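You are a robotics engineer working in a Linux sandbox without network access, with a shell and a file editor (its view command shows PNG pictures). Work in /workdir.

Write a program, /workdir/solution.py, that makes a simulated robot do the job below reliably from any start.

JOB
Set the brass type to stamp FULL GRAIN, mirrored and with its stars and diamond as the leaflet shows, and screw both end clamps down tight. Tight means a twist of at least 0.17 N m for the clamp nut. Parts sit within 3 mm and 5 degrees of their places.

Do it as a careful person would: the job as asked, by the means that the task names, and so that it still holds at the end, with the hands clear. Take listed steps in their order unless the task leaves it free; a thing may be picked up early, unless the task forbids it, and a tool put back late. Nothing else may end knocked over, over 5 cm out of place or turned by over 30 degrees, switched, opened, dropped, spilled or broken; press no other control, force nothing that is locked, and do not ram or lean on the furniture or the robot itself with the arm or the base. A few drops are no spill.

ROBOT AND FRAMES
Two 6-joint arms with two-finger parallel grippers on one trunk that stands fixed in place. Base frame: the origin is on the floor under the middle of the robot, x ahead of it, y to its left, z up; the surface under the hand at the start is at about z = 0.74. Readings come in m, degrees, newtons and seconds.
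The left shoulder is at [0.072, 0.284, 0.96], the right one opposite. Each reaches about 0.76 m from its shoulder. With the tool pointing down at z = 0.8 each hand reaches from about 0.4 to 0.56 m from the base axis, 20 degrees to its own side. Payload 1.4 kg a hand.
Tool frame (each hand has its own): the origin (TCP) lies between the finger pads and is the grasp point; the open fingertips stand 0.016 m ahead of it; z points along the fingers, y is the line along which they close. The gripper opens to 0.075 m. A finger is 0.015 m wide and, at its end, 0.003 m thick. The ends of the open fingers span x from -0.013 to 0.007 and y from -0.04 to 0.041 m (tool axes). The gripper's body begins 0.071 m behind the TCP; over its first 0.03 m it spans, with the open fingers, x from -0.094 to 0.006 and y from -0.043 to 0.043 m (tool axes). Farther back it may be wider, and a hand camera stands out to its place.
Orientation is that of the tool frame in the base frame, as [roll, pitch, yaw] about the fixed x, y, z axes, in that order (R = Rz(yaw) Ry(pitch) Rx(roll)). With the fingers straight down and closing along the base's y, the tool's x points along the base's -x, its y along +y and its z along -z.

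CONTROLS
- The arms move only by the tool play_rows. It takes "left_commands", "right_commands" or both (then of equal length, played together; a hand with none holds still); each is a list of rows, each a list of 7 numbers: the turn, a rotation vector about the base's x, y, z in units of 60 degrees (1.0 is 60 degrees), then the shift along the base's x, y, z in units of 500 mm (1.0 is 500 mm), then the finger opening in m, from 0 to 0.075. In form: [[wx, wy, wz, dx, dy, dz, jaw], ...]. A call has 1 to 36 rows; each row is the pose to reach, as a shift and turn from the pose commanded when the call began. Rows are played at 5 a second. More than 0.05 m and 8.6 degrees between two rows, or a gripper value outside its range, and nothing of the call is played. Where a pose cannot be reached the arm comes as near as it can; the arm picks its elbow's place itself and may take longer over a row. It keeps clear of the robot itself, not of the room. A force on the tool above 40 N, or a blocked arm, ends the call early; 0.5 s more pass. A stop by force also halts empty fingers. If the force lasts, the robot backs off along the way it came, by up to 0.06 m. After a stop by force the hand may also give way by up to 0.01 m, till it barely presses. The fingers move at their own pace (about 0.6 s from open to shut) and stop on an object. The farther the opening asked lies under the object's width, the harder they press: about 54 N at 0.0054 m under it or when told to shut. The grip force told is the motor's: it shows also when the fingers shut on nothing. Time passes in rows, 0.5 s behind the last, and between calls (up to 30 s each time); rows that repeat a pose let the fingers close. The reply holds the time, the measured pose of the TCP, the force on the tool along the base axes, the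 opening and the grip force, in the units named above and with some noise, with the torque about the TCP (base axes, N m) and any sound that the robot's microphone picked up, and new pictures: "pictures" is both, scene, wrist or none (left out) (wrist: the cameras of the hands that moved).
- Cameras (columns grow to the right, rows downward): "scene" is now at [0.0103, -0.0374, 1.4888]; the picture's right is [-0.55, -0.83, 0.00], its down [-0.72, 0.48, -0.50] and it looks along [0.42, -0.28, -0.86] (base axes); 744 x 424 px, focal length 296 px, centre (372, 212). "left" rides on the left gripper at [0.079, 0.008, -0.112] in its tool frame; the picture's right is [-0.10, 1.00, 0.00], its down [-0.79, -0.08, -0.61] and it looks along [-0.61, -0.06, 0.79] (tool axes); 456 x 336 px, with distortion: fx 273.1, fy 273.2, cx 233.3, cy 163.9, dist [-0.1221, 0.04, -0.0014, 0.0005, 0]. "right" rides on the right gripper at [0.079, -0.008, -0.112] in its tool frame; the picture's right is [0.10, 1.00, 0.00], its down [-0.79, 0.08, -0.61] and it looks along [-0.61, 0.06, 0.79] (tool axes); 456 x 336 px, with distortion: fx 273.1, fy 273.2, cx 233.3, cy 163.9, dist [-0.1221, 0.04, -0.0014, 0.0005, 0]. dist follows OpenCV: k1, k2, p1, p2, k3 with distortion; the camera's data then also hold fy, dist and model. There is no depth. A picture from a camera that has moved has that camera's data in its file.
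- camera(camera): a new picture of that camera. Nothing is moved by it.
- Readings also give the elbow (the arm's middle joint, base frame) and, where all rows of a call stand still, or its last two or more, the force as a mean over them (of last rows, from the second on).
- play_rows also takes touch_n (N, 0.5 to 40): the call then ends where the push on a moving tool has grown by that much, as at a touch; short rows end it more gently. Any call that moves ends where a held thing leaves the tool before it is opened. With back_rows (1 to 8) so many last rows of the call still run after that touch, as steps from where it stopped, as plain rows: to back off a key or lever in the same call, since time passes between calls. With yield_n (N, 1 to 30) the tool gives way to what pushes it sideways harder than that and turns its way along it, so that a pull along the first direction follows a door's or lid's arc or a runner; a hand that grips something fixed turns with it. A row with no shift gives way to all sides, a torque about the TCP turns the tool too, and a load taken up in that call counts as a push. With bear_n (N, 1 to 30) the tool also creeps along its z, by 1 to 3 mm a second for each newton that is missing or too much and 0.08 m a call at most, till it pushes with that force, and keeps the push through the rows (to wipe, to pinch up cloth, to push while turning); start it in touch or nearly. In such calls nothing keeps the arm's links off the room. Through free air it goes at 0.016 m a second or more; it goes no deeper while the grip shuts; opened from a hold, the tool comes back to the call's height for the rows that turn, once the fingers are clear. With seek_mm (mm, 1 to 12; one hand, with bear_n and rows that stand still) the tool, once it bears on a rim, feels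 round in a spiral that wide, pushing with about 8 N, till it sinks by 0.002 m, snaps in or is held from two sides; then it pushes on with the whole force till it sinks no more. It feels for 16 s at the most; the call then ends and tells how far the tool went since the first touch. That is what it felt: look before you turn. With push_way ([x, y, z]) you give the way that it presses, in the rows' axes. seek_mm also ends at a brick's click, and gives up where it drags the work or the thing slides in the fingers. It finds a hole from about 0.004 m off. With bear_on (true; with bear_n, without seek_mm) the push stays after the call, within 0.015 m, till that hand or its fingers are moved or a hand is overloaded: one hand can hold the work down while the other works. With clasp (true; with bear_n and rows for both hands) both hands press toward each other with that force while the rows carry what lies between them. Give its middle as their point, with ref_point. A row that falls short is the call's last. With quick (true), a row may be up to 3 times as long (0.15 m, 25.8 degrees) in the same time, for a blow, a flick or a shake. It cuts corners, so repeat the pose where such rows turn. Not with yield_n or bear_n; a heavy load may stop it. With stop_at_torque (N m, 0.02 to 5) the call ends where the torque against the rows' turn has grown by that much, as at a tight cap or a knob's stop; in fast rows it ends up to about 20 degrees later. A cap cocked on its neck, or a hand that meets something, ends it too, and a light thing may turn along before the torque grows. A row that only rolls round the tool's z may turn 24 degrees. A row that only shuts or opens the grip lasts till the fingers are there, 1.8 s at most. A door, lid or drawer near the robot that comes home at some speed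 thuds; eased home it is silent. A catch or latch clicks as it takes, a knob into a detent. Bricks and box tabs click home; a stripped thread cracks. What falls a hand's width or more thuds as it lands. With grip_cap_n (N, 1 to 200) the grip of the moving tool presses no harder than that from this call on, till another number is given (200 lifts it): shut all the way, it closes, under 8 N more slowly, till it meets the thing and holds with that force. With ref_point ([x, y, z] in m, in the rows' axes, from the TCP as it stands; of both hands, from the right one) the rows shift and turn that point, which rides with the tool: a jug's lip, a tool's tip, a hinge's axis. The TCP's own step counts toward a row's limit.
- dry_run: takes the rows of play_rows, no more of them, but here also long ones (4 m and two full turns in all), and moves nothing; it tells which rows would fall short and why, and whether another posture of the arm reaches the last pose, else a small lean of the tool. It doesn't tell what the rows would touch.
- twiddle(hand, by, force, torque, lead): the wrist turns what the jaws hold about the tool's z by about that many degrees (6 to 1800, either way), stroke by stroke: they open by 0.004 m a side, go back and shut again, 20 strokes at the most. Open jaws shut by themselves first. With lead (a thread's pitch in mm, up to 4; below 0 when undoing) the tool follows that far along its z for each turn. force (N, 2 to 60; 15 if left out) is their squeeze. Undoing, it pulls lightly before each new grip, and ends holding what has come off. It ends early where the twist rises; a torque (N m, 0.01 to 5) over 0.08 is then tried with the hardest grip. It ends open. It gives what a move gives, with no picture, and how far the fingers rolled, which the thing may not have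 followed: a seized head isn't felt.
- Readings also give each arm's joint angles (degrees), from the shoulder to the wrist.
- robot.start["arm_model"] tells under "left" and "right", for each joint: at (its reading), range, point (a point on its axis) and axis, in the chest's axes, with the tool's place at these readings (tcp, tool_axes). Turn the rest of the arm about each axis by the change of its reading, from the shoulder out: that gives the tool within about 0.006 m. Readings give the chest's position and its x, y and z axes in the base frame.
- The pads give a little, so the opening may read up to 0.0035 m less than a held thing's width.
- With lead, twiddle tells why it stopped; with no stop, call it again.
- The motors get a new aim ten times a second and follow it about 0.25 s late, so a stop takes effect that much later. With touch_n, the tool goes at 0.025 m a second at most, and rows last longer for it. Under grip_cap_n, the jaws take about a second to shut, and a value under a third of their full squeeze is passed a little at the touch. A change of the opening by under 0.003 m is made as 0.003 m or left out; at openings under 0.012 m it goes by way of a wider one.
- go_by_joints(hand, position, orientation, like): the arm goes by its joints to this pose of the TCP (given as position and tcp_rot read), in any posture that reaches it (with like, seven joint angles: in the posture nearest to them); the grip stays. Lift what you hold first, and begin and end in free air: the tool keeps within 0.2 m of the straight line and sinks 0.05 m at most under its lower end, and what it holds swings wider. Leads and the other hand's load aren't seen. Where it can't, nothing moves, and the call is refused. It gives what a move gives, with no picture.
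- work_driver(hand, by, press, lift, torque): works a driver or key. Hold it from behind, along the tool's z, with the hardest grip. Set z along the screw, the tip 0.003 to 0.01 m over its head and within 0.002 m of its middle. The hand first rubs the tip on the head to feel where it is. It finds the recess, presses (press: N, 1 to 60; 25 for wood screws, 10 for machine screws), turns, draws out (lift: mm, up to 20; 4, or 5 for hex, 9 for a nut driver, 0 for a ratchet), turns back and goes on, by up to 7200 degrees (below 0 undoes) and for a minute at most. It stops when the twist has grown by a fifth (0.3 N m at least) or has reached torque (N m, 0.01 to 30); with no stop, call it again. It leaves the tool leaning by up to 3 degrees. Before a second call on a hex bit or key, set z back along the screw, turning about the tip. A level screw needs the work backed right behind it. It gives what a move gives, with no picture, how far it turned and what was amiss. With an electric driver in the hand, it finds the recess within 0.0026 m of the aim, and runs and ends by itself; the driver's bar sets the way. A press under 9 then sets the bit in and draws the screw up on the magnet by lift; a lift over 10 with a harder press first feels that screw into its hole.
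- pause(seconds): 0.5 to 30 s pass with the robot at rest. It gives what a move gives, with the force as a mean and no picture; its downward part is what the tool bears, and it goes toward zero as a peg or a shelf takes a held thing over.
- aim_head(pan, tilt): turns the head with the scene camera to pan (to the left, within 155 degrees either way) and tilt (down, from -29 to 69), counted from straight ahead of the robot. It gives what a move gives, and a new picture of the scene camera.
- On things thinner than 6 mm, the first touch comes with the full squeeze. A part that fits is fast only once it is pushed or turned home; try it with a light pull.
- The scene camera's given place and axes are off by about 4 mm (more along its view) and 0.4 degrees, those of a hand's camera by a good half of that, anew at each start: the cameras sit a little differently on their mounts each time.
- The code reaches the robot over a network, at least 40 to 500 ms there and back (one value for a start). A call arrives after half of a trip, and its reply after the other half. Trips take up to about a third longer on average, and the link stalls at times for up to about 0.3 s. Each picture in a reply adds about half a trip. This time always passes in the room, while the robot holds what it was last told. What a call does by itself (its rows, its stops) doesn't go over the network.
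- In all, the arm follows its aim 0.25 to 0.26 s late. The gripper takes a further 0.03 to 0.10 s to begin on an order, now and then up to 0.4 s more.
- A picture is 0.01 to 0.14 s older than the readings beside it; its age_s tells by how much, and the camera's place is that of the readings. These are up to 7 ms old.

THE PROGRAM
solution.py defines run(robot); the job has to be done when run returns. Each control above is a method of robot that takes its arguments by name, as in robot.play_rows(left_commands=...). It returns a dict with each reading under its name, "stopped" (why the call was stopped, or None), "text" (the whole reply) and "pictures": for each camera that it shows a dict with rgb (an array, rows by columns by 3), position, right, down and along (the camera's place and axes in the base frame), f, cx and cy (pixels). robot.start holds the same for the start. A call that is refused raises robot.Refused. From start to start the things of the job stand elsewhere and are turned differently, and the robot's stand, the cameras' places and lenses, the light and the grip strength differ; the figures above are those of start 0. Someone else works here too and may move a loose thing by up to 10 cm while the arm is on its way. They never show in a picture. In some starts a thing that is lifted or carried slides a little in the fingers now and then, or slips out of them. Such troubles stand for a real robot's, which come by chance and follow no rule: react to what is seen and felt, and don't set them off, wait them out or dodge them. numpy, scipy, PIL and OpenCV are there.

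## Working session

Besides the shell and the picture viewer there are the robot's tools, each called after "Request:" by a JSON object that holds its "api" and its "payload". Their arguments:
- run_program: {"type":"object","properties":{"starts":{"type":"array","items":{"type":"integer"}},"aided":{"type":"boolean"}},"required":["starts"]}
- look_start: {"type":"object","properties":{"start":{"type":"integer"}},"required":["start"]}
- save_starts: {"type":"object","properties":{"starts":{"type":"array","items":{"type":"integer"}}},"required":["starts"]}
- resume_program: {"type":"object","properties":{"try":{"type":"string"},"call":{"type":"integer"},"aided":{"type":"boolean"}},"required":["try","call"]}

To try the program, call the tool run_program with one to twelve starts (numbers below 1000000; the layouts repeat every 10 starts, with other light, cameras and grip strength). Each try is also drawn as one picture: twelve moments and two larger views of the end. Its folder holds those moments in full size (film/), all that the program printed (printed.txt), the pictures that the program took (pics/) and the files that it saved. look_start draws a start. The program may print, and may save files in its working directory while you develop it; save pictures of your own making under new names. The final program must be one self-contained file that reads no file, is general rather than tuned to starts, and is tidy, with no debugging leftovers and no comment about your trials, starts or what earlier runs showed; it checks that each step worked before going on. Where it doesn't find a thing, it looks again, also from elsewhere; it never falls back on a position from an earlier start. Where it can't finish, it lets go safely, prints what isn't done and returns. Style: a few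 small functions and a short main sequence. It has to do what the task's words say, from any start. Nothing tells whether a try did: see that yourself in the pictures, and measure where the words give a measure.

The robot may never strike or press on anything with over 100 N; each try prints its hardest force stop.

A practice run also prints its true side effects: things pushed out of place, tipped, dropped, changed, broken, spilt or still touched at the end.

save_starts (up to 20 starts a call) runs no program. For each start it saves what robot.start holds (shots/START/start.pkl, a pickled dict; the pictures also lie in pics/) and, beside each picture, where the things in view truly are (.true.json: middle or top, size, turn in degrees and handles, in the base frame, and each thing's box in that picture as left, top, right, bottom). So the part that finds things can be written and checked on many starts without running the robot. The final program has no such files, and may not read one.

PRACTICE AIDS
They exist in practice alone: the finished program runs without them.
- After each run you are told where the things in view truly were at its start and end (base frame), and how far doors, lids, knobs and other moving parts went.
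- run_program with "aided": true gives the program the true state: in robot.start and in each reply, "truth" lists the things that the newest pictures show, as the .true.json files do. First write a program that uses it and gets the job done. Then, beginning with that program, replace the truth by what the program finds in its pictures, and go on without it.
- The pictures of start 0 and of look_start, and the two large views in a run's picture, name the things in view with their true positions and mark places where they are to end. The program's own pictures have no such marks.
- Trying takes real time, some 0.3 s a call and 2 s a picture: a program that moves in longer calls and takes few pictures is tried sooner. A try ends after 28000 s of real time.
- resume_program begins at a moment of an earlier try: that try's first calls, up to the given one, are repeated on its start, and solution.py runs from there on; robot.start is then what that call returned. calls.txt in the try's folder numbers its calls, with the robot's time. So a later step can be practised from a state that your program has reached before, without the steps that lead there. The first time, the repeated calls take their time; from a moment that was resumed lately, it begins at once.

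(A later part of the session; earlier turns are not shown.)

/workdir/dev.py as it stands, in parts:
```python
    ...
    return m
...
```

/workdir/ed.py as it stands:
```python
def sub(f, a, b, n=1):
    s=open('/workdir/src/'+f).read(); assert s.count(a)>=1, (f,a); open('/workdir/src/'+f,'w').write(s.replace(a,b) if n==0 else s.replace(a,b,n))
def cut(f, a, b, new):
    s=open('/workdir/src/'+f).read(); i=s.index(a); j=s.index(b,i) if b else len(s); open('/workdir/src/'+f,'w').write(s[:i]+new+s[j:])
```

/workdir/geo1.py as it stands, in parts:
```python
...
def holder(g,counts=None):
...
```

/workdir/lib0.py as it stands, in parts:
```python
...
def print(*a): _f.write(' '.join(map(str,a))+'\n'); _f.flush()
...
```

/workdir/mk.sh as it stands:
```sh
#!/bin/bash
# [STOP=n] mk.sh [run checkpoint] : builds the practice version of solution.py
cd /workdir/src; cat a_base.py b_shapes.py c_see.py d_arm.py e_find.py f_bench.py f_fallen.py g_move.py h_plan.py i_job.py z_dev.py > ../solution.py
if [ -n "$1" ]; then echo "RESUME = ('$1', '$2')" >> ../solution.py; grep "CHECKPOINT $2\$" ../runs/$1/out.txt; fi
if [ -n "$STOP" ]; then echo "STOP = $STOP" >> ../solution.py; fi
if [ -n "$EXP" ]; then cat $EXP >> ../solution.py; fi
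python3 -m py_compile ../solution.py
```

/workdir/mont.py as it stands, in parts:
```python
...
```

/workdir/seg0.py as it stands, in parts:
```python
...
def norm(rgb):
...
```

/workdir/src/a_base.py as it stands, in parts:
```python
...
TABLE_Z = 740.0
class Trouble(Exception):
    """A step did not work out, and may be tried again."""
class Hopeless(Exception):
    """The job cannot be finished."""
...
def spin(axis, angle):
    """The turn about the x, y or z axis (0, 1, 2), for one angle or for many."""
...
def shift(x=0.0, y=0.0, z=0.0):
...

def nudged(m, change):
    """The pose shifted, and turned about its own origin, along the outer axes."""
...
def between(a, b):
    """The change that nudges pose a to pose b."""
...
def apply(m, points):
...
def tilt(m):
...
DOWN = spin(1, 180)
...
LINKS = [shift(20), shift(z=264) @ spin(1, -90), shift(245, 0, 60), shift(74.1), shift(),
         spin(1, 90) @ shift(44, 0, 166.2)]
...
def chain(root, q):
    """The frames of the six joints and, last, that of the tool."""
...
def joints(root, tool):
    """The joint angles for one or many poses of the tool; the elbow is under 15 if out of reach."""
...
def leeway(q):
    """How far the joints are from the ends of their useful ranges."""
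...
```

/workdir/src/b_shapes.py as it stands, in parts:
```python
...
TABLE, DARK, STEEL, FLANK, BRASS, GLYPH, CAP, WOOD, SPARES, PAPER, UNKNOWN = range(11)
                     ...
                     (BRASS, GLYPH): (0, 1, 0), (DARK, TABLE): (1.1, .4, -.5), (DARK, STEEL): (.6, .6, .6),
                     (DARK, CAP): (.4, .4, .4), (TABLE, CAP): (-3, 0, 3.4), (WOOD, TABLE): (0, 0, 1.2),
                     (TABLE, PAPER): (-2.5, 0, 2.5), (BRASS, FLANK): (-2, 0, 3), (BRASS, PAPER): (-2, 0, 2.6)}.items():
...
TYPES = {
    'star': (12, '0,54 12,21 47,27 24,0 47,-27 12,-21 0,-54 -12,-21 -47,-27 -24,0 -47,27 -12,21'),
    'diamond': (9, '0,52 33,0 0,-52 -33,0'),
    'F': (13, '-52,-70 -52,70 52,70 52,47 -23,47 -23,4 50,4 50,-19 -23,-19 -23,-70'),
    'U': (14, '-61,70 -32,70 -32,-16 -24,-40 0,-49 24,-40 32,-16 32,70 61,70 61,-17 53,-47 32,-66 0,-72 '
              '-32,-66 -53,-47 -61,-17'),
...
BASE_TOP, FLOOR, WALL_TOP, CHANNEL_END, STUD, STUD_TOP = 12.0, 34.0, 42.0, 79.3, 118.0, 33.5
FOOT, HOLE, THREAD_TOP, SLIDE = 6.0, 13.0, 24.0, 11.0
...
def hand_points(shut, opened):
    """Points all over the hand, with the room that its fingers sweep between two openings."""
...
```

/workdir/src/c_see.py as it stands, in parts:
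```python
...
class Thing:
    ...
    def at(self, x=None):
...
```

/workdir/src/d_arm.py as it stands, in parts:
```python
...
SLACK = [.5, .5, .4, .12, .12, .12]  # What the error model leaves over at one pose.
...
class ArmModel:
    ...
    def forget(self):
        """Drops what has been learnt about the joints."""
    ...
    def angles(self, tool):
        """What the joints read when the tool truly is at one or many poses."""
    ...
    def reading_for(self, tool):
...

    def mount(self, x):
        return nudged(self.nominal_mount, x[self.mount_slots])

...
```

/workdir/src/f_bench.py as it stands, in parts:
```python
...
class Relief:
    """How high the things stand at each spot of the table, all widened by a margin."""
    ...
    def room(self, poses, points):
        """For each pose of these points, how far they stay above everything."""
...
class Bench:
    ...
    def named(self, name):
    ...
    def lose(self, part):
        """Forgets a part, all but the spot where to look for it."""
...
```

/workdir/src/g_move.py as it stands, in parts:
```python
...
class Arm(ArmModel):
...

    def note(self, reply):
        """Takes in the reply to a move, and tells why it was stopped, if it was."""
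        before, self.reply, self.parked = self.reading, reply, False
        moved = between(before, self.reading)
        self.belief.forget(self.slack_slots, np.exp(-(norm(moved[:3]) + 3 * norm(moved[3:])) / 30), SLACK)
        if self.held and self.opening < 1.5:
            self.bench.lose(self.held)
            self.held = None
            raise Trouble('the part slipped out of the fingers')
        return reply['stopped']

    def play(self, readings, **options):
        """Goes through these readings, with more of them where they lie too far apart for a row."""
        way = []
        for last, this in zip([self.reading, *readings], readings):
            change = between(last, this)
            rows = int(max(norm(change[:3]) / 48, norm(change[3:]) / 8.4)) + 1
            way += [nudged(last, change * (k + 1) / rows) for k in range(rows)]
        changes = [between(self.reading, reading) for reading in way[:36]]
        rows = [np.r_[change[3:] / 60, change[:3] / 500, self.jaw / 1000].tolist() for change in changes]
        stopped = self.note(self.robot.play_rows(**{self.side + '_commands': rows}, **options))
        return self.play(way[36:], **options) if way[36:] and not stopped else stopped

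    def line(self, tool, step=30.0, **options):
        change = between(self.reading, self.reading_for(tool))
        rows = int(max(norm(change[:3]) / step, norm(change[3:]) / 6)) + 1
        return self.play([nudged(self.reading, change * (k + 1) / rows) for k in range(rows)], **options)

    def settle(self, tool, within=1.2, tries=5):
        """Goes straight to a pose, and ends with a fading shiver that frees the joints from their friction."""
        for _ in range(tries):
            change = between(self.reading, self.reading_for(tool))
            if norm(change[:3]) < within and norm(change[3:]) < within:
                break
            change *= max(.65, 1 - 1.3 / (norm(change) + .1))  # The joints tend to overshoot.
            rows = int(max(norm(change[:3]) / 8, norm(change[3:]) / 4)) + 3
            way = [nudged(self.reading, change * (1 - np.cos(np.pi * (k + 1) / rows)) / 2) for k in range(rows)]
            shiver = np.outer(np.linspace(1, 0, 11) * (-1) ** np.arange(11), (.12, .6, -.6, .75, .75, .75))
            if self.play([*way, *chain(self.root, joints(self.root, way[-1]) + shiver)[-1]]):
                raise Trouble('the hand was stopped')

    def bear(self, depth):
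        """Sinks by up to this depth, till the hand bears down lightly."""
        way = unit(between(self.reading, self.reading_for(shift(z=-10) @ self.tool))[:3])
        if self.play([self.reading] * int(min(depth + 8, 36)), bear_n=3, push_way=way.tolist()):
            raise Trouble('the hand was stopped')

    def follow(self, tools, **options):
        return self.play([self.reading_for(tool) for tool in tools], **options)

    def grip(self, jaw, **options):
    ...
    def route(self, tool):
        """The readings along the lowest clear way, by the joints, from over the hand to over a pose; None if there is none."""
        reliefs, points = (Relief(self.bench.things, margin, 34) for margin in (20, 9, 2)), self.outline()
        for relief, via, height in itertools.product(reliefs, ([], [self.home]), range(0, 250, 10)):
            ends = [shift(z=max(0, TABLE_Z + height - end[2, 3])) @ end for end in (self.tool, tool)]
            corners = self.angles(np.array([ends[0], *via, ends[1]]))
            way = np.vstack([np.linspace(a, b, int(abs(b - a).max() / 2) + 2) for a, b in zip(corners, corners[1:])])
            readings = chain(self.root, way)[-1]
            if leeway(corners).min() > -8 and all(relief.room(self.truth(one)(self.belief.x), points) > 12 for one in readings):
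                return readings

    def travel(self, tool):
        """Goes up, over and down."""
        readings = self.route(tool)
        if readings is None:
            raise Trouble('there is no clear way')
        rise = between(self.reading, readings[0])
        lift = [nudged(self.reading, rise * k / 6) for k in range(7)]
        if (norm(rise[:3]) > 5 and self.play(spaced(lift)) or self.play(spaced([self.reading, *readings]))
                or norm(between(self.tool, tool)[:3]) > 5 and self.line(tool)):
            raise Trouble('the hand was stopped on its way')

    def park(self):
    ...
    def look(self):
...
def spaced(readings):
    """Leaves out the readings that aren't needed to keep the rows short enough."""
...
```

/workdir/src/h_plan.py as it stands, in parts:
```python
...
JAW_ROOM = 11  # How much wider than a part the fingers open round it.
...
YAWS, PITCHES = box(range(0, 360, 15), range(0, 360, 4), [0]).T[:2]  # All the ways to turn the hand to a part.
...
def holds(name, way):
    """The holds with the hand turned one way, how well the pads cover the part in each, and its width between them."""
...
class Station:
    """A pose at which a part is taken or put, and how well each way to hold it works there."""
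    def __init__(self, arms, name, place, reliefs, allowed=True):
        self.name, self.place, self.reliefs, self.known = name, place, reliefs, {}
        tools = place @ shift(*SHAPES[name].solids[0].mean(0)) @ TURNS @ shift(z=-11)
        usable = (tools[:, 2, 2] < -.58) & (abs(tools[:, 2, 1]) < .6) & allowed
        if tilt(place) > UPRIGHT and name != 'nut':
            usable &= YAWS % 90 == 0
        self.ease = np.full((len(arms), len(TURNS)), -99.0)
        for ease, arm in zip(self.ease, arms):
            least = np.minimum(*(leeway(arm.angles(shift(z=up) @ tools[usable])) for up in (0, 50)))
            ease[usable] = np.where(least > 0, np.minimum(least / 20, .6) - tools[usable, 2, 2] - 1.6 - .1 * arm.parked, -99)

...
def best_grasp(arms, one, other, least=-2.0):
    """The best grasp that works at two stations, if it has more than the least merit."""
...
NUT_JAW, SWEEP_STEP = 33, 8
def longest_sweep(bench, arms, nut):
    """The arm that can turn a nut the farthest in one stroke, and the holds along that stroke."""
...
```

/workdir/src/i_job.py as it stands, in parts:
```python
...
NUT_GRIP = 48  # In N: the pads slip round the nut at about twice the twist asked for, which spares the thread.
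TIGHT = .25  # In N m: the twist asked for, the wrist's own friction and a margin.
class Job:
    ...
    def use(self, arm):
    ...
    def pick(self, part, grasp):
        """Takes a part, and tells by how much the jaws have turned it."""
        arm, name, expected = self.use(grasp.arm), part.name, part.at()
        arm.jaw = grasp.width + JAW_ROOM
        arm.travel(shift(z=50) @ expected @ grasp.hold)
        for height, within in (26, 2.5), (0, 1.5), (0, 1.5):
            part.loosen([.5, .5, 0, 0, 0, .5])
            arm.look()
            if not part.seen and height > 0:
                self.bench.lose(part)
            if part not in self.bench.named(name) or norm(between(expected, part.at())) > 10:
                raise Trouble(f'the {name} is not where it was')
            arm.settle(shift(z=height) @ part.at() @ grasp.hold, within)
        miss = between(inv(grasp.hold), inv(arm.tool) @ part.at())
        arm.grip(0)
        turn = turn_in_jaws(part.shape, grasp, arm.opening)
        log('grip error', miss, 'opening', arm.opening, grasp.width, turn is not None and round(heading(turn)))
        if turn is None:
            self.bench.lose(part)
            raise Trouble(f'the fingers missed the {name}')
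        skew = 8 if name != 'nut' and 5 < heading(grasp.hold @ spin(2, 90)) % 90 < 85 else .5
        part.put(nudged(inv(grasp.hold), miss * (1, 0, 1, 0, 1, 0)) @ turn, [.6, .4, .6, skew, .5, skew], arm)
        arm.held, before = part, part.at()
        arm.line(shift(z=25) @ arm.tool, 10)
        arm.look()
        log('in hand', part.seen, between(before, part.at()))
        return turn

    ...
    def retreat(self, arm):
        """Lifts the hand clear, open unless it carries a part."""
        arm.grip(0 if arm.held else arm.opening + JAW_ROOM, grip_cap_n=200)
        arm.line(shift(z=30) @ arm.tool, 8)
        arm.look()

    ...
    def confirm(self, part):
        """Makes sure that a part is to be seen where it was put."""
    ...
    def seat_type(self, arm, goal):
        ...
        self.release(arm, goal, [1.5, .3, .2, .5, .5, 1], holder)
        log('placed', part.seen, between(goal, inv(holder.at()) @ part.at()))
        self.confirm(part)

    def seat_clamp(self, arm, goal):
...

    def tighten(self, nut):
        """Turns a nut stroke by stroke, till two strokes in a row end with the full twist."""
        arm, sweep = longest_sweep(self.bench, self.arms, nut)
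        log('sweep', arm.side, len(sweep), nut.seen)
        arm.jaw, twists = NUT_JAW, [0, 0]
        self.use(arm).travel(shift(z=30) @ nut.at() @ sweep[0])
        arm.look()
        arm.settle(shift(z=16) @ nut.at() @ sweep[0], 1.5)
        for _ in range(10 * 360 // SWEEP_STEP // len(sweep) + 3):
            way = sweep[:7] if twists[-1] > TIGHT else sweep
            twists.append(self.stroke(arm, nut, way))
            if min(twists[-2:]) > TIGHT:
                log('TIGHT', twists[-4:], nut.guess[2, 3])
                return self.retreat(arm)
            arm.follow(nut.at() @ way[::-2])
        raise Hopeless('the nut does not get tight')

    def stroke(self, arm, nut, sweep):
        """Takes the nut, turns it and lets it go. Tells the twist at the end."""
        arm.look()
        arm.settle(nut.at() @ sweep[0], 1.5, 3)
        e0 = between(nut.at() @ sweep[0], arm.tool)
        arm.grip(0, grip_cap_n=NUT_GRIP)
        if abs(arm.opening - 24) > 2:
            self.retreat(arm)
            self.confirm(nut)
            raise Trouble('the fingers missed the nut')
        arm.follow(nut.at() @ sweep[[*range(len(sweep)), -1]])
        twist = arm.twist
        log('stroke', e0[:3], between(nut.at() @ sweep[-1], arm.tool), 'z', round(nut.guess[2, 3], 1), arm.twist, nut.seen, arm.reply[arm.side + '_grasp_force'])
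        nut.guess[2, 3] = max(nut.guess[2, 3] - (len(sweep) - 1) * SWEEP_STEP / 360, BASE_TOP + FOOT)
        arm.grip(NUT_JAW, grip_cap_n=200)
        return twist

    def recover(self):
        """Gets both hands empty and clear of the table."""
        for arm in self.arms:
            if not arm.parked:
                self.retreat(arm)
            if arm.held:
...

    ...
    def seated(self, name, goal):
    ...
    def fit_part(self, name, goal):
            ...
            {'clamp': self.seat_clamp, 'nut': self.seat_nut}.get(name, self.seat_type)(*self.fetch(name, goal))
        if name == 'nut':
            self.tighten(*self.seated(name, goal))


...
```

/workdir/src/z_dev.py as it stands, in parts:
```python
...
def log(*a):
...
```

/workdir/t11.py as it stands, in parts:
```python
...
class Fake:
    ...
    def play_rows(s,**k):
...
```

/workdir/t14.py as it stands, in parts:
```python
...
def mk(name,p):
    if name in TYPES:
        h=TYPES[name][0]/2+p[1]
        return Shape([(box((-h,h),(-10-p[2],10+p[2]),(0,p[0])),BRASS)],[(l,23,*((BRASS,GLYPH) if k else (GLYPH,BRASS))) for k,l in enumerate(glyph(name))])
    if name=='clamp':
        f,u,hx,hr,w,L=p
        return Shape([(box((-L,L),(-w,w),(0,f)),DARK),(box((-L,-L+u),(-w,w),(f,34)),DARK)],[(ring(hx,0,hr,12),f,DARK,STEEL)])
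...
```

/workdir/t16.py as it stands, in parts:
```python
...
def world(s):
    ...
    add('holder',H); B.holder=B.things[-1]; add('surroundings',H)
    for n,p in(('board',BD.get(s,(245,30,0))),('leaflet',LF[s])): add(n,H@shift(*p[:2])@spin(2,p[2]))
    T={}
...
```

```bash
cd /workdir && python3 - <<'E'
from ed import *
sub('b_shapes.py',"(WOOD, TABLE): (0, 0, 1.2)","(WOOD, TABLE): (-.8, 0, 1.7)")
# stops are handled in one place
cut('g_move.py',"    def note(self, reply):","    def play(",'''    def note(self, reply):
        """Takes in the reply to a move, and makes sure that all went well."""
        before, self.reply, self.parked = self.reading, reply, False
        moved = between(before, self.reading)
        self.belief.forget(self.slack_slots, np.exp(-(norm(moved[:3]) + 3 * norm(moved[3:])) / 30), SLACK)
        if self.held and self.opening < 1.5:
            self.bench.lose(self.held)
            self.held = None
            raise Trouble('the part slipped out of the fingers')
        if reply['stopped']:
            raise Trouble(reply['stopped'])

''')
sub('g_move.py',"""        stopped = self.note(self.robot.play_rows(**{self.side + '_commands': rows}, **options))
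        return self.play(way[36:], **options) if way[36:] and not stopped else stopped
""","""        self.note(self.robot.play_rows(**{self.side + '_commands': rows}, **options))
        if way[36:]:
            self.play(way[36:], **options)
""")
sub('g_move.py',"""    def line(self, tool, step=30.0, **options):""","""    def line(self, tool, step=30.0):""")
sub('g_move.py',"""        return self.play([nudged(self.reading, change * (k + 1) / rows) for k in range(rows)], **options)""","""        self.play([nudged(self.reading, change * (k + 1) / rows) for k in range(rows)])""")
sub('g_move.py',"""            if self.play([*way, *chain(self.root, joints(self.root, way[-1]) + shiver)[-1]]):
                raise Trouble('the hand was stopped')
""","""            self.play([*way, *chain(self.root, joints(self.root, way[-1]) + shiver)[-1]])
""")
sub('g_move.py',"""        if self.play([self.reading] * int(min(depth + 8, 36)), bear_n=3, push_way=way.tolist()):
            raise Trouble('the hand was stopped')
""","""        self.play([self.reading] * int(min(depth + 8, 36)), bear_n=3, push_way=way.tolist())
""")
sub('g_move.py',"""    def follow(self, tools, **options):
        return self.play([self.reading_for(tool) for tool in tools], **options)
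""","""    def follow(self, tools):
        self.play([self.reading_for(tool) for tool in tools])
""")
sub('g_move.py',"""        if (norm(rise[:3]) > 5 and self.play(spaced(lift)) or self.play(spaced([self.reading, *readings]))
                or norm(between(self.tool, tool)[:3]) > 5 and self.line(tool)):
            raise Trouble('the hand was stopped on its way')
""","""        if norm(rise[:3]) > 5:
            self.play(spaced(lift))
        self.play(spaced([self.reading, *readings]))
        if norm(between(self.tool, tool)[:3]) > 5:
            self.line(tool)
""")
sub('g_move.py',"ends = [shift(z=max(0, TABLE_Z + height - end[2, 3])) @ end for end in (self.tool, tool)]",
"ends = [self.over(end, max(0, TABLE_Z + height - end[2, 3])) for end in (self.tool, tool)]")
sub('g_move.py',"if leeway(corners).min() > -8 and all(","if all(")
sub('d_arm.py',"    def mount(self, x):",'''    def over(self, tool, rise):
        """The pose so much higher; where the joints don't allow that, the arm swings up from its shoulder."""
        if leeway(self.angles(shift(z=rise) @ tool)) > -3:
            return shift(z=rise) @ tool
        shoulder = self.root @ spin(2, self.angles(tool)[0]) @ LINKS[0]
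        return shoulder @ spin(1, -np.degrees(rise / norm((tool - shoulder)[:2, 3]))) @ inv(shoulder) @ tool

    def mount(self, x):''')
sub('h_plan.py',"for up in (0, 50)))","for up in (0, 26)))")
sub('i_job.py',"arm.travel(shift(z=50) @ expected @ grasp.hold)","arm.travel(arm.over(expected @ grasp.hold, 50))")
sub('i_job.py',"arm.line(shift(z=30) @ arm.tool, 8)","arm.line(arm.over(arm.tool, 30), 8)")
E
grep -n "shift(z=[0-9]*) @" src/i_job.py | cut -c1-140
```

```text
124:        arm.line(shift(z=25) @ arm.tool, 10)
144:        arm.travel(shift(z=30) @ place @ inv(part.at()))
146:        arm.line(shift(z=8) @ place @ inv(part.at()), 8)
182:        arm.travel(self.tool_for(arm, shift(z=12) @ goal))
185:        arm.settle(self.tool_for(arm, shift(z=2) @ goal), tries=1)
198:        self.hover(arm, shift(z=29) @ beside)
225:        self.hover(arm, shift(z=15) @ start)
234:        self.use(arm).travel(shift(z=30) @ nut.at() @ sweep[0])
236:        arm.settle(shift(z=16) @ nut.at() @ sweep[0], 1.5)
```

```bash
cd /workdir && python3 - <<'E'
from ed import *
cut('i_job.py',"    def tighten(self, nut):","    def recover(self):",'''    def tighten(self, nut):
        """Turns a nut stroke by stroke, till two strokes in a row end with the full twist."""
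        arm, sweep = longest_sweep(self.bench, self.arms, nut)
        log('sweep', arm.side, len(sweep), nut.seen)
        arm.jaw, tight = NUT_JAW, 0
        self.use(arm).travel(arm.over(nut.at() @ sweep[0], 30))
        arm.look()
        arm.settle(shift(z=16) @ nut.at() @ sweep[0], 1.5)
        for _ in range(9 * 360 // SWEEP_STEP // len(sweep) + 3):
            end, twist = self.stroke(arm, nut, sweep)
            tight = tight + 1 if twist > TIGHT else 0
            if tight == 2:
                log('TIGHT', twist, nut.guess[2, 3])
                return self.retreat(arm)
            arm.follow(nut.at() @ sweep[end::-2])
        raise Hopeless('the nut does not get tight')

    def stroke(self, arm, nut, sweep):
        """Takes the nut, turns it bit by bit and lets it go. Tells where in the sweep that was, and with what twist."""
        arm.look()
        arm.settle(nut.at() @ sweep[0], 1.5, 3)
        e0 = between(nut.at() @ sweep[0], arm.tool)
        arm.grip(0, grip_cap_n=NUT_GRIP)
        if abs(arm.opening - 24) > 2:
            self.retreat(arm)
            self.confirm(nut)
            raise Trouble('the fingers missed the nut')
        tw = []
        for bit in np.array_split(range(len(sweep)), max(1, len(sweep) // 7)):
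            arm.follow(nut.at() @ sweep[[*bit, bit[-1]]])
            tw.append(arm.twist)
            if (twist := arm.twist) > TIGHT:
                break
        log('stroke', e0[:3], between(nut.at() @ sweep[bit[-1]], arm.tool), 'z', round(nut.guess[2, 3], 1), tw, nut.seen, arm.reply[arm.side + '_grasp_force'])
        nut.guess[2, 3] = max(nut.guess[2, 3] - bit[-1] * SWEEP_STEP / 360, BASE_TOP + FOOT)
        arm.grip(NUT_JAW, grip_cap_n=200)
        return bit[-1], twist

''')
sub('i_job.py',"""        log('placed', part.seen, between(goal, inv(holder.at()) @ part.at()))
        self.confirm(part)
""","""        log('placed', part.seen, between(goal, inv(holder.at()) @ part.at()))
""")
sub('i_job.py',"""        if name == 'nut':
            self.tighten(*self.seated(name, goal))
""","""        for part in self.seated(name, goal):
            self.confirm(part)
            if name == 'nut':
                self.tighten(part)
""")
E
./mk.sh; grep -h -B1 -A1 'placed False' runs/03[4-8]*/out.txt | cut -c1-150; python3 mont.py v/a.png 2 0.75 runs/037_start3/o0606.jpg runs/037_start3/o0724.jpg  runs/037_start3/o0579.jpg runs/037_start3/o0631.jpg
```

```text
[606] look left 0.8s holder clamp?(5.4,2.1,0.3,y-1,t0/0)
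[606] placed False [ 0.  0.  0.  0. -0.  0.]
[606] CHECKPOINT 14
```

View /workdir/v/a.png

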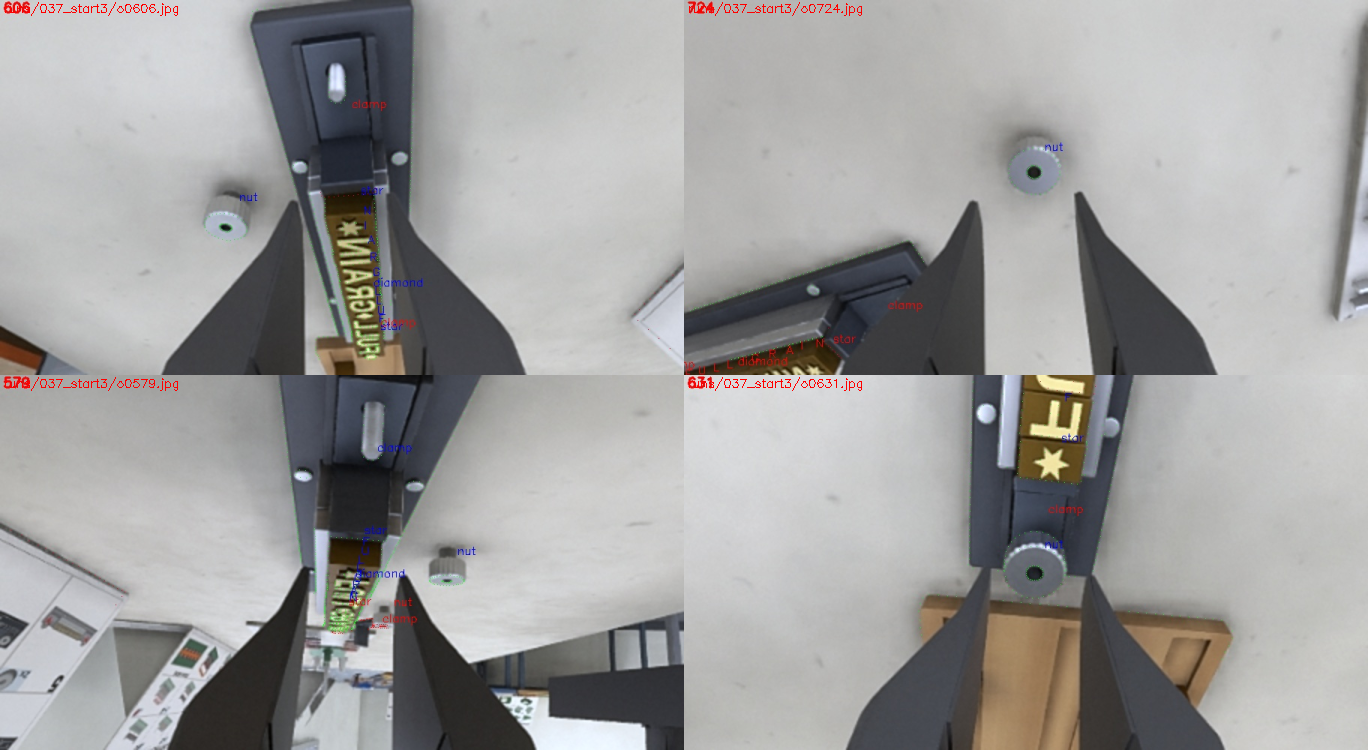

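```bash
cd /workdir && python3 - <<'E'
from ed import *
sub('i_job.py',"""            self.confirm(part)
            if name == 'nut':
                self.tighten(part)
""","""            if name in TYPES:
                self.confirm(part)
            elif name == 'nut':
                self.tighten(part)
""")
E
./mk.sh; sed -i "s/add(n,H@shift(\*p\[:2\])@spin(2,p\[2\]))/add(n,H@shift(*p[:2])@spin(2,p[2])@spin(0,58*(n=='leaflet')))/" t16.py
cat > t37.py <<'E'
from t16 import *
from multiprocessing import Pool
cv2.setNumThreads(1)
def one(s):
    B,arms=world(s); o=[]; rng=np.random.default_rng(s); x0=B.belief.x.copy()
    for t in B.things[5:]:
        others=[x for x in B.things if x is not t]; loose=[Relief(others,k) for k in (2.5,6)]; ms=[]
        for k in range(6):
            B.belief.x=x0.copy()
            for a in arms: B.belief.x[a.slots[:-6]]+=rng.normal(size=len(a.slots)-6)*a.usual[1][:-6]*.8*(k>0)
            st=Station(arms,t.name,t.at(),loose); g=best_grasp(arms,st,st)
            ms.append((round(g.merit,1),round(tilt(t.at()@g.hold@DOWN))) if g else None)
            if k==0 and g and g.merit>.95: break
        if len(ms)>1 and (None in ms or min(ms)[0]<.5): o.append(f"  {t.name}{np.int32(t.at()[:2,3])}: "+' '.join(f'{m[0]}/{m[1]}' if m else 'NONE' for m in ms))
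    return f'{s}\n'+'\n'.join(o)
if __name__=='__main__':
    for r in Pool(2).imap(one,range(10)): print(r,flush=True)
E
time python3 t37.py
```

```text
0

1
  clamp[625 -45]: 0.7/40 0.3/40 0.7/40 0.7/40 0.8/40 0.8/40
2

3
  N[695 -74]: -0.4/48 -0.6/48 -0.5/48 -0.6/48 -0.4/48 -0.8/48
  star[646  -3]: -0.4/44 -0.2/52 0.0/52 -0.4/44 -0.4/44 -0.3/52
4

5
  star[ 730 -314]: 0.2/48 0.2/48 0.2/48 0.1/52 0.1/48 0.1/52
  R[619   3]: 0.3/40 0.3/40 0.3/36 0.3/40 0.3/40 0.3/36
6
  star[617  22]: 0.3/36 0.5/36 0.3/36 0.4/36 0.5/36 0.2/44
  I[ 720 -214]: -0.6/52 -0.7/52 -0.5/52 -0.4/48 -0.4/48 -0.3/40
7

8
  star[644 -81]: 0.3/36 0.3/36 0.3/36 0.4/36 0.4/36 0.4/36
  L[ 730 -244]: -0.3/48 NONE -0.3/48 -0.1/48 -0.2/48 -0.1/48
9

real	0m7.388s
user	0m13.354s
sys	0m0.287s
```

```bash
cd /workdir && awk -F'[][]' '$2>=444 && $2<=560' runs/038_start26/out.txt | grep -v 'look [a-z]* [0-9.]*s *\(holder\)\? *$' | cut -c1-170 | head -50; grep -h 'PLAN' runs/038_start2[568]/out.txt | awk '$6<0.35' | cut -c1-120 | sort -u -k3,3 -k6,6 | head -20
```

```text
[445] placed True [-1.37  0.22 -0.06 -0.19 -0.12 -0.4 ]
[445] CHECKPOINT 9
[445] PLAN I right merit -0.45 width 17 tilt 48 48 [ 2.93 -5.08 21.32] [  25.   -200.     -0.47    0.07   -0.     90.1 ]
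[450] look right 0.5s clamp?(-1.9,-0.5,-0.2,y-1,t0/0) I?(-2.5,-0.8,-0.5,y0,t0/0)
[450] TROUBLE the I is not where it was
[450] CHECKPOINT t450
[466] FALLEN I 0.88438344 [ 716.97 -213.22  740.  ] [0. 0. 1.] 101.17818276541439
[466] PLAN I right merit -0.52 width 17 tilt 48 48 [-2.93  5.08 21.32] [  -0.   -125.     -0.39    0.07   -0.02  120.1 ]
[478] grip error [ 1.   -0.27  0.03  0.15 -0.03  0.08] opening 7.0 17 30
[480] look right 0.4s I*(-1.4,-2.0,0.2,y1,t1/0)
[480] in hand True [-0.55 -0.04 -0.21 -0.02 -0.11 -0.97]
[482]   STOPPED play_rows stopped in row 22 (right hand): the held thing left the tool; the commanded pose is now the measured one
[482] TROUBLE the part slipped out of the fingers
[482] CHECKPOINT t482
[501] FALLEN I 0.85957533 [ 253.61 -471.95  744.  ] [-1.  0.  0.] 152.6816807889586
[501] PLAN I right merit 0.14 width 20 tilt 34 44 [-14.94   0.    17.11] [  -1.11 -126.92    0.46   -6.23   10.9    59.81]
[508] look right 1.0s I?(-3.7,-0.8,0.0,y6,t90/90)
[509] grip error [-0.84 -0.58 -0.03  0.08 -0.    0.22] opening 18.5 20 0
[511] look right 0.2s I*(-4.7,-1.7,0.8,y-27,t90/90)
[511] in hand True [ 0.39 -0.36  0.26 -0.15 -0.09  0.23]
[515] look right 0.6s holder R?(-2.1,-0.5,0.1,y-0,t1/0) A?(-2.2,-0.7,-0.3,y-0,t0/0) F?(-2.0,0.5,0.0,y-1,t1/0) I*?(-7.8,3.0,0.9,y-0,t12/12)
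[517] set down [ 0.66 -1.92 -1.03 -0.72 -0.92 -0.02]
[520] look right 0.6s holder U?(-2.2,0.0,-0.1,y-0,t0/0) F?(-2.0,0.5,0.0,y-1,t1/0)
[523] look right 0.8s holder +I(-2.7,-0.1,-0.5,y-0,t0/0)
[523] PLAN I left merit -0.27 width 20 tilt 0 0 [-7.    0.   28.15] final
[534] grip error [-0.4  -1.18  0.18  0.06 -0.03  0.16] opening 18.8 20 0
[536] look left 0.4s holder I*(-3.4,0.9,0.7,y-0,t0/0)
[536] in hand True [-0.36 -0.03 -0.05  0.16  0.14 -0.05]
[539] look left 0.6s holder I*(-2.4,-0.0,0.3,y-1,t1/1)
[541] look left 0.5s holder I*(-2.8,0.4,-1.1,y0,t0/0)
[541] align [-0.08  1.65  3.18  0.01  0.37  0.3 ]
[543] look left 0.6s holder I*(-2.4,0.8,-1.6,y0,t0/0)
[543] align [-0.47  0.01  0.67 -0.05  0.17  0.11]
[544] down [-0.43 -0.37 -1.08 -0.03 -0.08  0.16] [-3.5, 0.4, 4.1]
[544] slide [-5.93 -0.37 -1.08 -0.03 -0.08  0.16] [-3.5, 0.4, 4.1]
[545] slide [-2.79 -0.69 -1.06 -0.11  0.01  0.06] [-4.4, 2.9, 2.5]
[546] slide [-0.39 -0.73 -1.05 -0.2  -0.   -0.04] [-3.0, 2.3, 3.3]
[547] slide [ 0.71 -0.37 -0.45 -0.09 -0.   -0.04] [-3.8, 1.2, 0.4]
[550] placed True [ 0.03  0.1   0.06 -0.07 -0.29  0.09]
[550] CHECKPOINT 10
[550] PLAN N left merit 1.01 width 14 tilt 24 24 [-0.   -2.94 21.26] [  -0.   -125.     -0.39    0.06   -0.     89.99]
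[559] grip error [ 0.18 -0.14 -0.32 -0.04 -0.15  0.26] opening 13.4 14 0
[355] PLAN I left merit -0.07 width 20 tilt 36 36 [10.43 -0.   28.41] final
[523] PLAN I left merit -0.27 width 20 tilt 0 0 [-7.    0.   28.15] final
[445] PLAN I right merit -0.45 width 17 tilt 48 48 [ 2.93 -5.08 21.32] [  25.   -200.     -0.47    0.07   -0.     90.1 ]
[466] PLAN I right merit -0.52 width 17 tilt 48 48 [-2.93  5.08 21.32] [  -0.   -125.     -0.39    0.07   -0.02  120.1 ]
[501] PLAN I right merit 0.14 width 20 tilt 34 44 [-14.94   0.    17.11] [  -1.11 -126.92    0.46   -6.23   10.9    59.8
[235] PLAN L right merit -0.38 width 13 tilt 48 48 [ 0.    3.86 30.27] [  25.   -100.     -0.4    -0.09   -0.05  134.61]
[285] PLAN R right merit 0.29 width 24 tilt 40 40 [ 2.93  5.07 20.75] [  25.   -100.     -0.44    0.17   -0.09 -179.29]
[674] PLAN clamp right merit -0.25 width 22 tilt 40 40 [-11.35  -0.    36.99] final
[705] PLAN clamp left merit 0.12 width 22 tilt 4 4 [-17.79   0.    37.18] final
[296] PLAN diamond right merit -0.21 width 20 tilt 12 12 [ 4.5   0.   27.96] final
[233] PLAN diamond right merit 0.22 width 20 tilt 16 16 [ 1.91  0.   29.4 ] final
[33] PLAN star right merit 0.07 width 20 tilt 48 48 [-2.38  4.12 20.31] [  -0.   -125.      0.04   -0.06   -0.05  120.73
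[593] PLAN star left merit 0.31 width 23 tilt 36 36 [-4.88  4.88 23.56] [  -0.   -125.     -0.37    0.05   -0.01   89.98
[52] PLAN star right merit 0.33 width 23 tilt 36 36 [ 3.64  3.64 21.13] [  -0.   -125.     -0.14    0.      0.07 -165.45
```

```bash
cd /workdir && python3 - <<'E'
from ed import *
sub('h_plan.py',"tools[:, 2, 2] < -.58","tools[:, 2, 2] < -.47")
sub('h_plan.py',"np.where(least > 0, np.minimum(least / 20, .6)","np.where(least > (-4 if name != 'nut' else 0), np.minimum(least / 20, .6)")
sub('h_plan.py',"np.where(least > (-4 if name != 'nut' else 0), ","np.where(least > -3, ")
E
./mk.sh; python3 t37.py | grep :; time python3 t18.py all
```

```text
  clamp[625 -45]: 0.7/40 0.3/40 0.7/40 0.7/40 0.8/40 0.8/40
  N[695 -74]: -0.4/48 -0.6/48 -0.5/48 -0.6/48 -0.4/48 -0.8/48
  star[646  -3]: -0.4/44 -0.2/52 0.0/52 -0.4/44 -0.4/44 -0.3/52
  star[ 730 -314]: 0.2/48 0.2/48 0.2/48 0.1/52 0.1/48 0.1/52
  R[619   3]: 0.3/40 0.3/40 0.3/36 0.3/40 0.3/40 0.3/36
  star[617  22]: 0.3/36 0.5/36 0.3/36 0.4/36 0.5/36 0.2/44
  I[ 720 -214]: -0.6/52 -0.7/52 -0.5/52 -0.4/40 -0.4/48 -0.3/40
  star[644 -81]: 0.3/36 0.3/36 0.3/36 0.4/36 0.4/36 0.4/36
  L[ 730 -244]: -0.3/48 NONE -0.3/48 -0.1/48 -0.2/48 -0.1/48
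0 20s star:r0(1.0) F:r0(1.1)r-4(1.0) U:r0(1.1)r-4(1.0) L:r8(0.9) L:r0(1.0) diamond:r12(0.4) G:r0(1.0) R:r0(1.0) A:r0(1.1)r-4(1.0) I:r12(0.3) N:r0(1.0) star:r8(0.9) clamp:r12(1.1)r-4(0.4) clamp:r24(0.8)r0(0.7) nut:r0(0.4) r30@0 nut:r0(1.1) r30@0
1 25s star:l20(0.9) F:l24(0.8)r4(0.9) U:r8(1.0) L:r12(0.8) L:r24(1.0)r12(0.8) diamond:r20(0.9)r16(0.4) G:r0(1.1)l12(0.9) R:l-12(0.5) A:l8(1.0) I:l16(0.1) N:r32(0.5) star:r16(0.9)l12(0.7) clamp:l20(0.3) clamp:r40s15(0.4)l24(0.4) nut:l0(1.1)r0(1.1) r30@0 nut:r28(1.0)l0(1.1) l29@0
2 25s star:l44(0.7) F:l28(0.6) U:r32(0.4)l28(0.7) L:r16(1.1)r0(1.0) L:r32(0.9)r4(1.0) diamond:r4(0.5) G:r16(1.0)r8(1.0) R:l12(1.0) A:r20(1.0)l8(1.0) I:r20(0.1) N:l24(0.7) star:r24(0.5) clamp:l0(1.1)r-8(0.4) clamp:l0(0.1) nut:l0(1.1)r0(1.1) r29@0 nut:l0(1.1) l30@0
3 28s star:l36(0.7) F:r24(0.6) U:r28(0.7) L:r28(0.4) L:r40(0.2) diamond:r0(1.1)l24(0.3) G:l24(0.7) R:r24(1.0)l20(0.8) A:r40(0.8)l16(0.9) I:r36(0.4)l-12(0.2) N:r48s45(-0.1)l12(0.9) star:r44s30(-0.1)l0(0.7) clamp:l-8(1.1)r24(0.4) clamp:l24(0.4) nut:r0(0.6) r28@14 nut:l0(1.1) l28@14
4 9s star:r0(1.0) F:r0(1.1)r0(1.0) U:r0(1.1)r0(1.0) L:r0(1.1)r0(1.0) L:r0(1.0) diamond:r0(0.6) G:r0(1.0) R:r0(1.0) A:r0(1.0) I:r-12(0.4) N:r0(1.0) star:r-16(0.5) clamp:r36(0.9)r-4(0.4) clamp:r0(0.7) nut:r0(1.1) r30@0 nut:r0(1.1) r30@0
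5 25s star:r48s30(0.2)r4(1.0) F:r24(1.0)r4(1.0) U:l0(1.1)r8(1.0) L:r0(1.1)r12(0.8) L:r12(0.8) diamond:r16(0.4) G:r28(0.7) R:r40s45(0.3)l-16(0.5) A:l8(1.0) I:r28(-0.0) N:r28(0.6) star:r24(0.7)l12(0.7) clamp:l0(1.1)r24(0.4) clamp:l28(1.0)l-8(0.4) nut:r0(1.1) r30@0 nut:l0(1.1) l29@0
6 26s star:l36(0.1) F:r28(1.0)r4(0.9) U:r24(1.0)r8(1.0) L:l16(1.1)r12(0.8) L:r16(0.7) diamond:l24(0.3) G:l12(0.9) R:r36(0.9)l8(1.0) A:r4(0.7)l8(1.0) I:r44(-0.4)l16(0.1) N:r0(1.1)l12(0.9) star:r36(0.4) clamp:l20(0.3) clamp:r36(0.9)l-8(0.5) nut:r0(1.1) r30@0 nut:l0(1.1) l30@0
7 24s star:r28(0.9) F:r40(0.8)r8(0.9) U:r12(0.9) L:l32(0.9)r16(0.7) L:r16(0.6) diamond:l24(0.3) G:r20(1.0)l12(0.9) R:l8(1.0) A:r0(1.1)l8(1.0) I:l24(0.1) N:l12(0.9) star:l20(0.6) clamp:l24(0.2) clamp:l28(0.3) nut:r0(1.1) r30@0 nut:l0(1.1) l30@0
8 27s star:r36s-45(0.3)r4(1.0) F:r8(0.9) U:r20(1.0)r8(0.9) L:l0(1.1)r12(0.8) L:r48(-0.3)l8(0.7) diamond:r16(0.3) G:l28(1.0)l12(0.9) R:r0(1.1)l8(1.0) A:r40(0.8)l8(1.0) I:r28(-0.0) N:r32(0.5) star:l12(0.7) clamp:l20(0.3) clamp:l20(1.0)l-8(0.5) nut:l32(0.9)r0(1.1) r30@0 nut:l0(1.1) l30@0
9 19s star:r28(1.0)r8(1.0) F:r8(0.9) U:r32(0.5) L:l20(0.6) L:r16(0.7) diamond:l28(0.0) G:r36(0.5) R:r28(1.0)l8(1.0) A:l8(1.0) I:r0s-45(0.6)l16(0.1) N:r32(0.5) star:r36(0.4) clamp:l24(0.0) clamp:l-8(0.5) nut:l20(1.0)r0(1.1) r30@0 nut:l0(1.1) l30@0
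real	2m2.256s
user	3m45.204s
sys	0m1.187s
```

```bash
cd /workdir && cat > t38.py <<'E'
from t16 import *
B,arms=world(8); rng=np.random.default_rng(1); x0=B.belief.x.copy()
t=[t for t in B.named('L') if t.at()[0,3]>700][0]
others=[x for x in B.things if x is not t]
for margins in (2.5,6),(1,6):
  loose=[Relief(others,k) for k in margins]; rng=np.random.default_rng(1); out=[]
  for k in range(30):
    B.belief.x=x0.copy()
    for a in arms: B.belief.x[a.slots[:-6]]+=rng.normal(size=len(a.slots)-6)*a.usual[1][:-6]*(k>0)
    st=Station(arms,t.name,t.at(),loose); g=best_grasp(arms,st,st); out.append(round(g.merit,1) if g else None)
    if k==0 and margins[0]>2:
        for w in np.flatnonzero(st.ease[0]>-50):
            tools,cover,width=holds('L',w); r=st.room(w) if len(tools) else []
            if PITCHES[w] in(44,48,52,56,60,316,312,308,304,300): print(YAWS[w],PITCHES[w],round(st.ease[0,w],2),len(tools),(np.array(r)>-50).sum(),end=' | ')
  print(margins,out)
E
python3 t38.py
```

```text
210.0 300.0 -0.5 420 0 | 210.0 304.0 -0.79 417 0 | 225.0 300.0 -0.5 333 0 | 225.0 304.0 -0.44 327 0 | 225.0 308.0 -0.38 315 0 | 225.0 312.0 -0.73 308 0 | 240.0 300.0 -0.5 260 0 | 240.0 304.0 -0.44 244 0 | 240.0 308.0 -0.38 240 0 | 240.0 312.0 -0.33 226 0 | 240.0 316.0 -0.99 231 0 | 255.0 300.0 -0.5 207 0 | 255.0 304.0 -0.44 199 0 | 255.0 308.0 -0.38 192 0 | 255.0 312.0 -0.33 180 0 | 255.0 316.0 -1.03 181 0 | 270.0 300.0 -0.5 592 0 | 270.0 304.0 -0.44 591 0 | 270.0 308.0 -0.38 594 0 | 270.0 312.0 -0.82 595 20 | 285.0 300.0 -0.54 207 0 | 285.0 304.0 -0.95 199 0 | (2.5, 6) [np.float64(-0.3), np.float64(-0.2), np.float64(0.2), np.float64(-0.1), np.float64(-0.4), None, np.float64(-0.1), np.float64(-0.2), None, np.float64(-0.4), None, None, np.float64(-0.0), None, None, None, np.float64(-0.5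), np.float64(0.4), np.float64(-0.3), None, np.float64(-0.3), np.float64(-0.1), np.float64(-0.1), np.float64(0.2), np.float64(-0.3), np.float64(-0.4), np.float64(0.2), None, np.float64(-0.1), np.float64(-0.5)]
(1, 6) [np.float64(-0.3), np.float64(-0.2), np.float64(0.2), np.float64(-0.1), np.float64(-0.3), np.float64(-0.3), np.float64(-0.1), np.float64(-0.2), np.float64(-0.4), np.float64(-0.3), np.float64(-0.3), np.float64(-0.4), np.float64(-0.0), np.float64(-0.5), np.float64(-0.4), np.float64(-0.4), np.float64(-0.3), np.float64(0.4), np.float64(-0.3), np.float64(-0.6), np.float64(-0.3), np.float64(-0.1), np.float64(-0.1), np.float64(0.2), np.float64(-0.3), np.float64(-0.4), np.float64(0.2), np.float64(-0.4), np.float64(-0.1), np.float64(-0.3)]
```

```bash
cd /workdir && cat >> t38.py <<'E'
R=Relief(others,2.5)
for yaw,p in (240,312),(255,312),(270,308),(225,308):
    w=np.flatnonzero((YAWS==yaw)&(PITCHES==p))[0]; tools,cover,width=holds('L',w); tools=t.at()@tools; pts=hand_points(width-1,width+JAW_ROOM)
    r=R.room(tools,pts); k=r.argmax(); rr=R.room(tools[k],pts[:,None]); o=np.argsort(rr)[:3]
    print(yaw,p,width,'best',r[k].round(1),[(pts[i].round(),apply(tools[k],pts[i][None])[0].round(),rr[i].round(1)) for i in o])
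print([(x.name,x.at()[:2,3].round()) for x in others if norm(x.at()[:2,3]-(700,-244))<250])
E
sed -i 's/range(30)/range(1)/' t38.py; python3 t38.py | tail -5 | sed 's/array//g; s/np.float64//g'
```

```text
240 312 21 best -10.4 [(([ 107.,   -9., -110.]), ([ 570., -247.,  762.]), (-10.4)), (([ 107.,  -26., -110.]), ([ 570., -264.,  762.]), (-10.4)), (([ 107.,   26., -110.]), ([ 571., -212.,  762.]), (-10.4))]
255 312 18 best -12.1 [(([ 107.,    9., -110.]), ([ 573., -271.,  760.]), (-12.1)), (([ 107.,   26., -110.]), ([ 569., -254.,  760.]), (-12.1)), (([ 116.,   26., -122.]), ([ 554., -258.,  761.]), (-11.1))]
270 308 13 best -6.7 [(([ 116.,   -9., -122.]), ([ 584., -332.,  754.]), (-6.7)), (([ 116.,    9., -122.]), ([ 576., -316.,  754.]), (-6.7)), (([ 107.,   26., -110.]), ([ 581., -294.,  754.]), (1.3))]
225 308 23 best -19.0 [(([ 107.,   -9., -110.]), ([ 574., -206.,  753.]), (-19.0)), (([ 116.,   -9., -122.]), ([ 560., -201.,  753.]), (-19.0)), (([ 107.,  -26., -110.]), ([ 569., -222.,  753.]), (-19.0))]
[('board', ([ 502., -210.])), ('star', ([644., -81.])), ('R', ([ 512., -390.])), ('A', ([ 670., -124.])), ('N', ([ 584., -324.]))]
```

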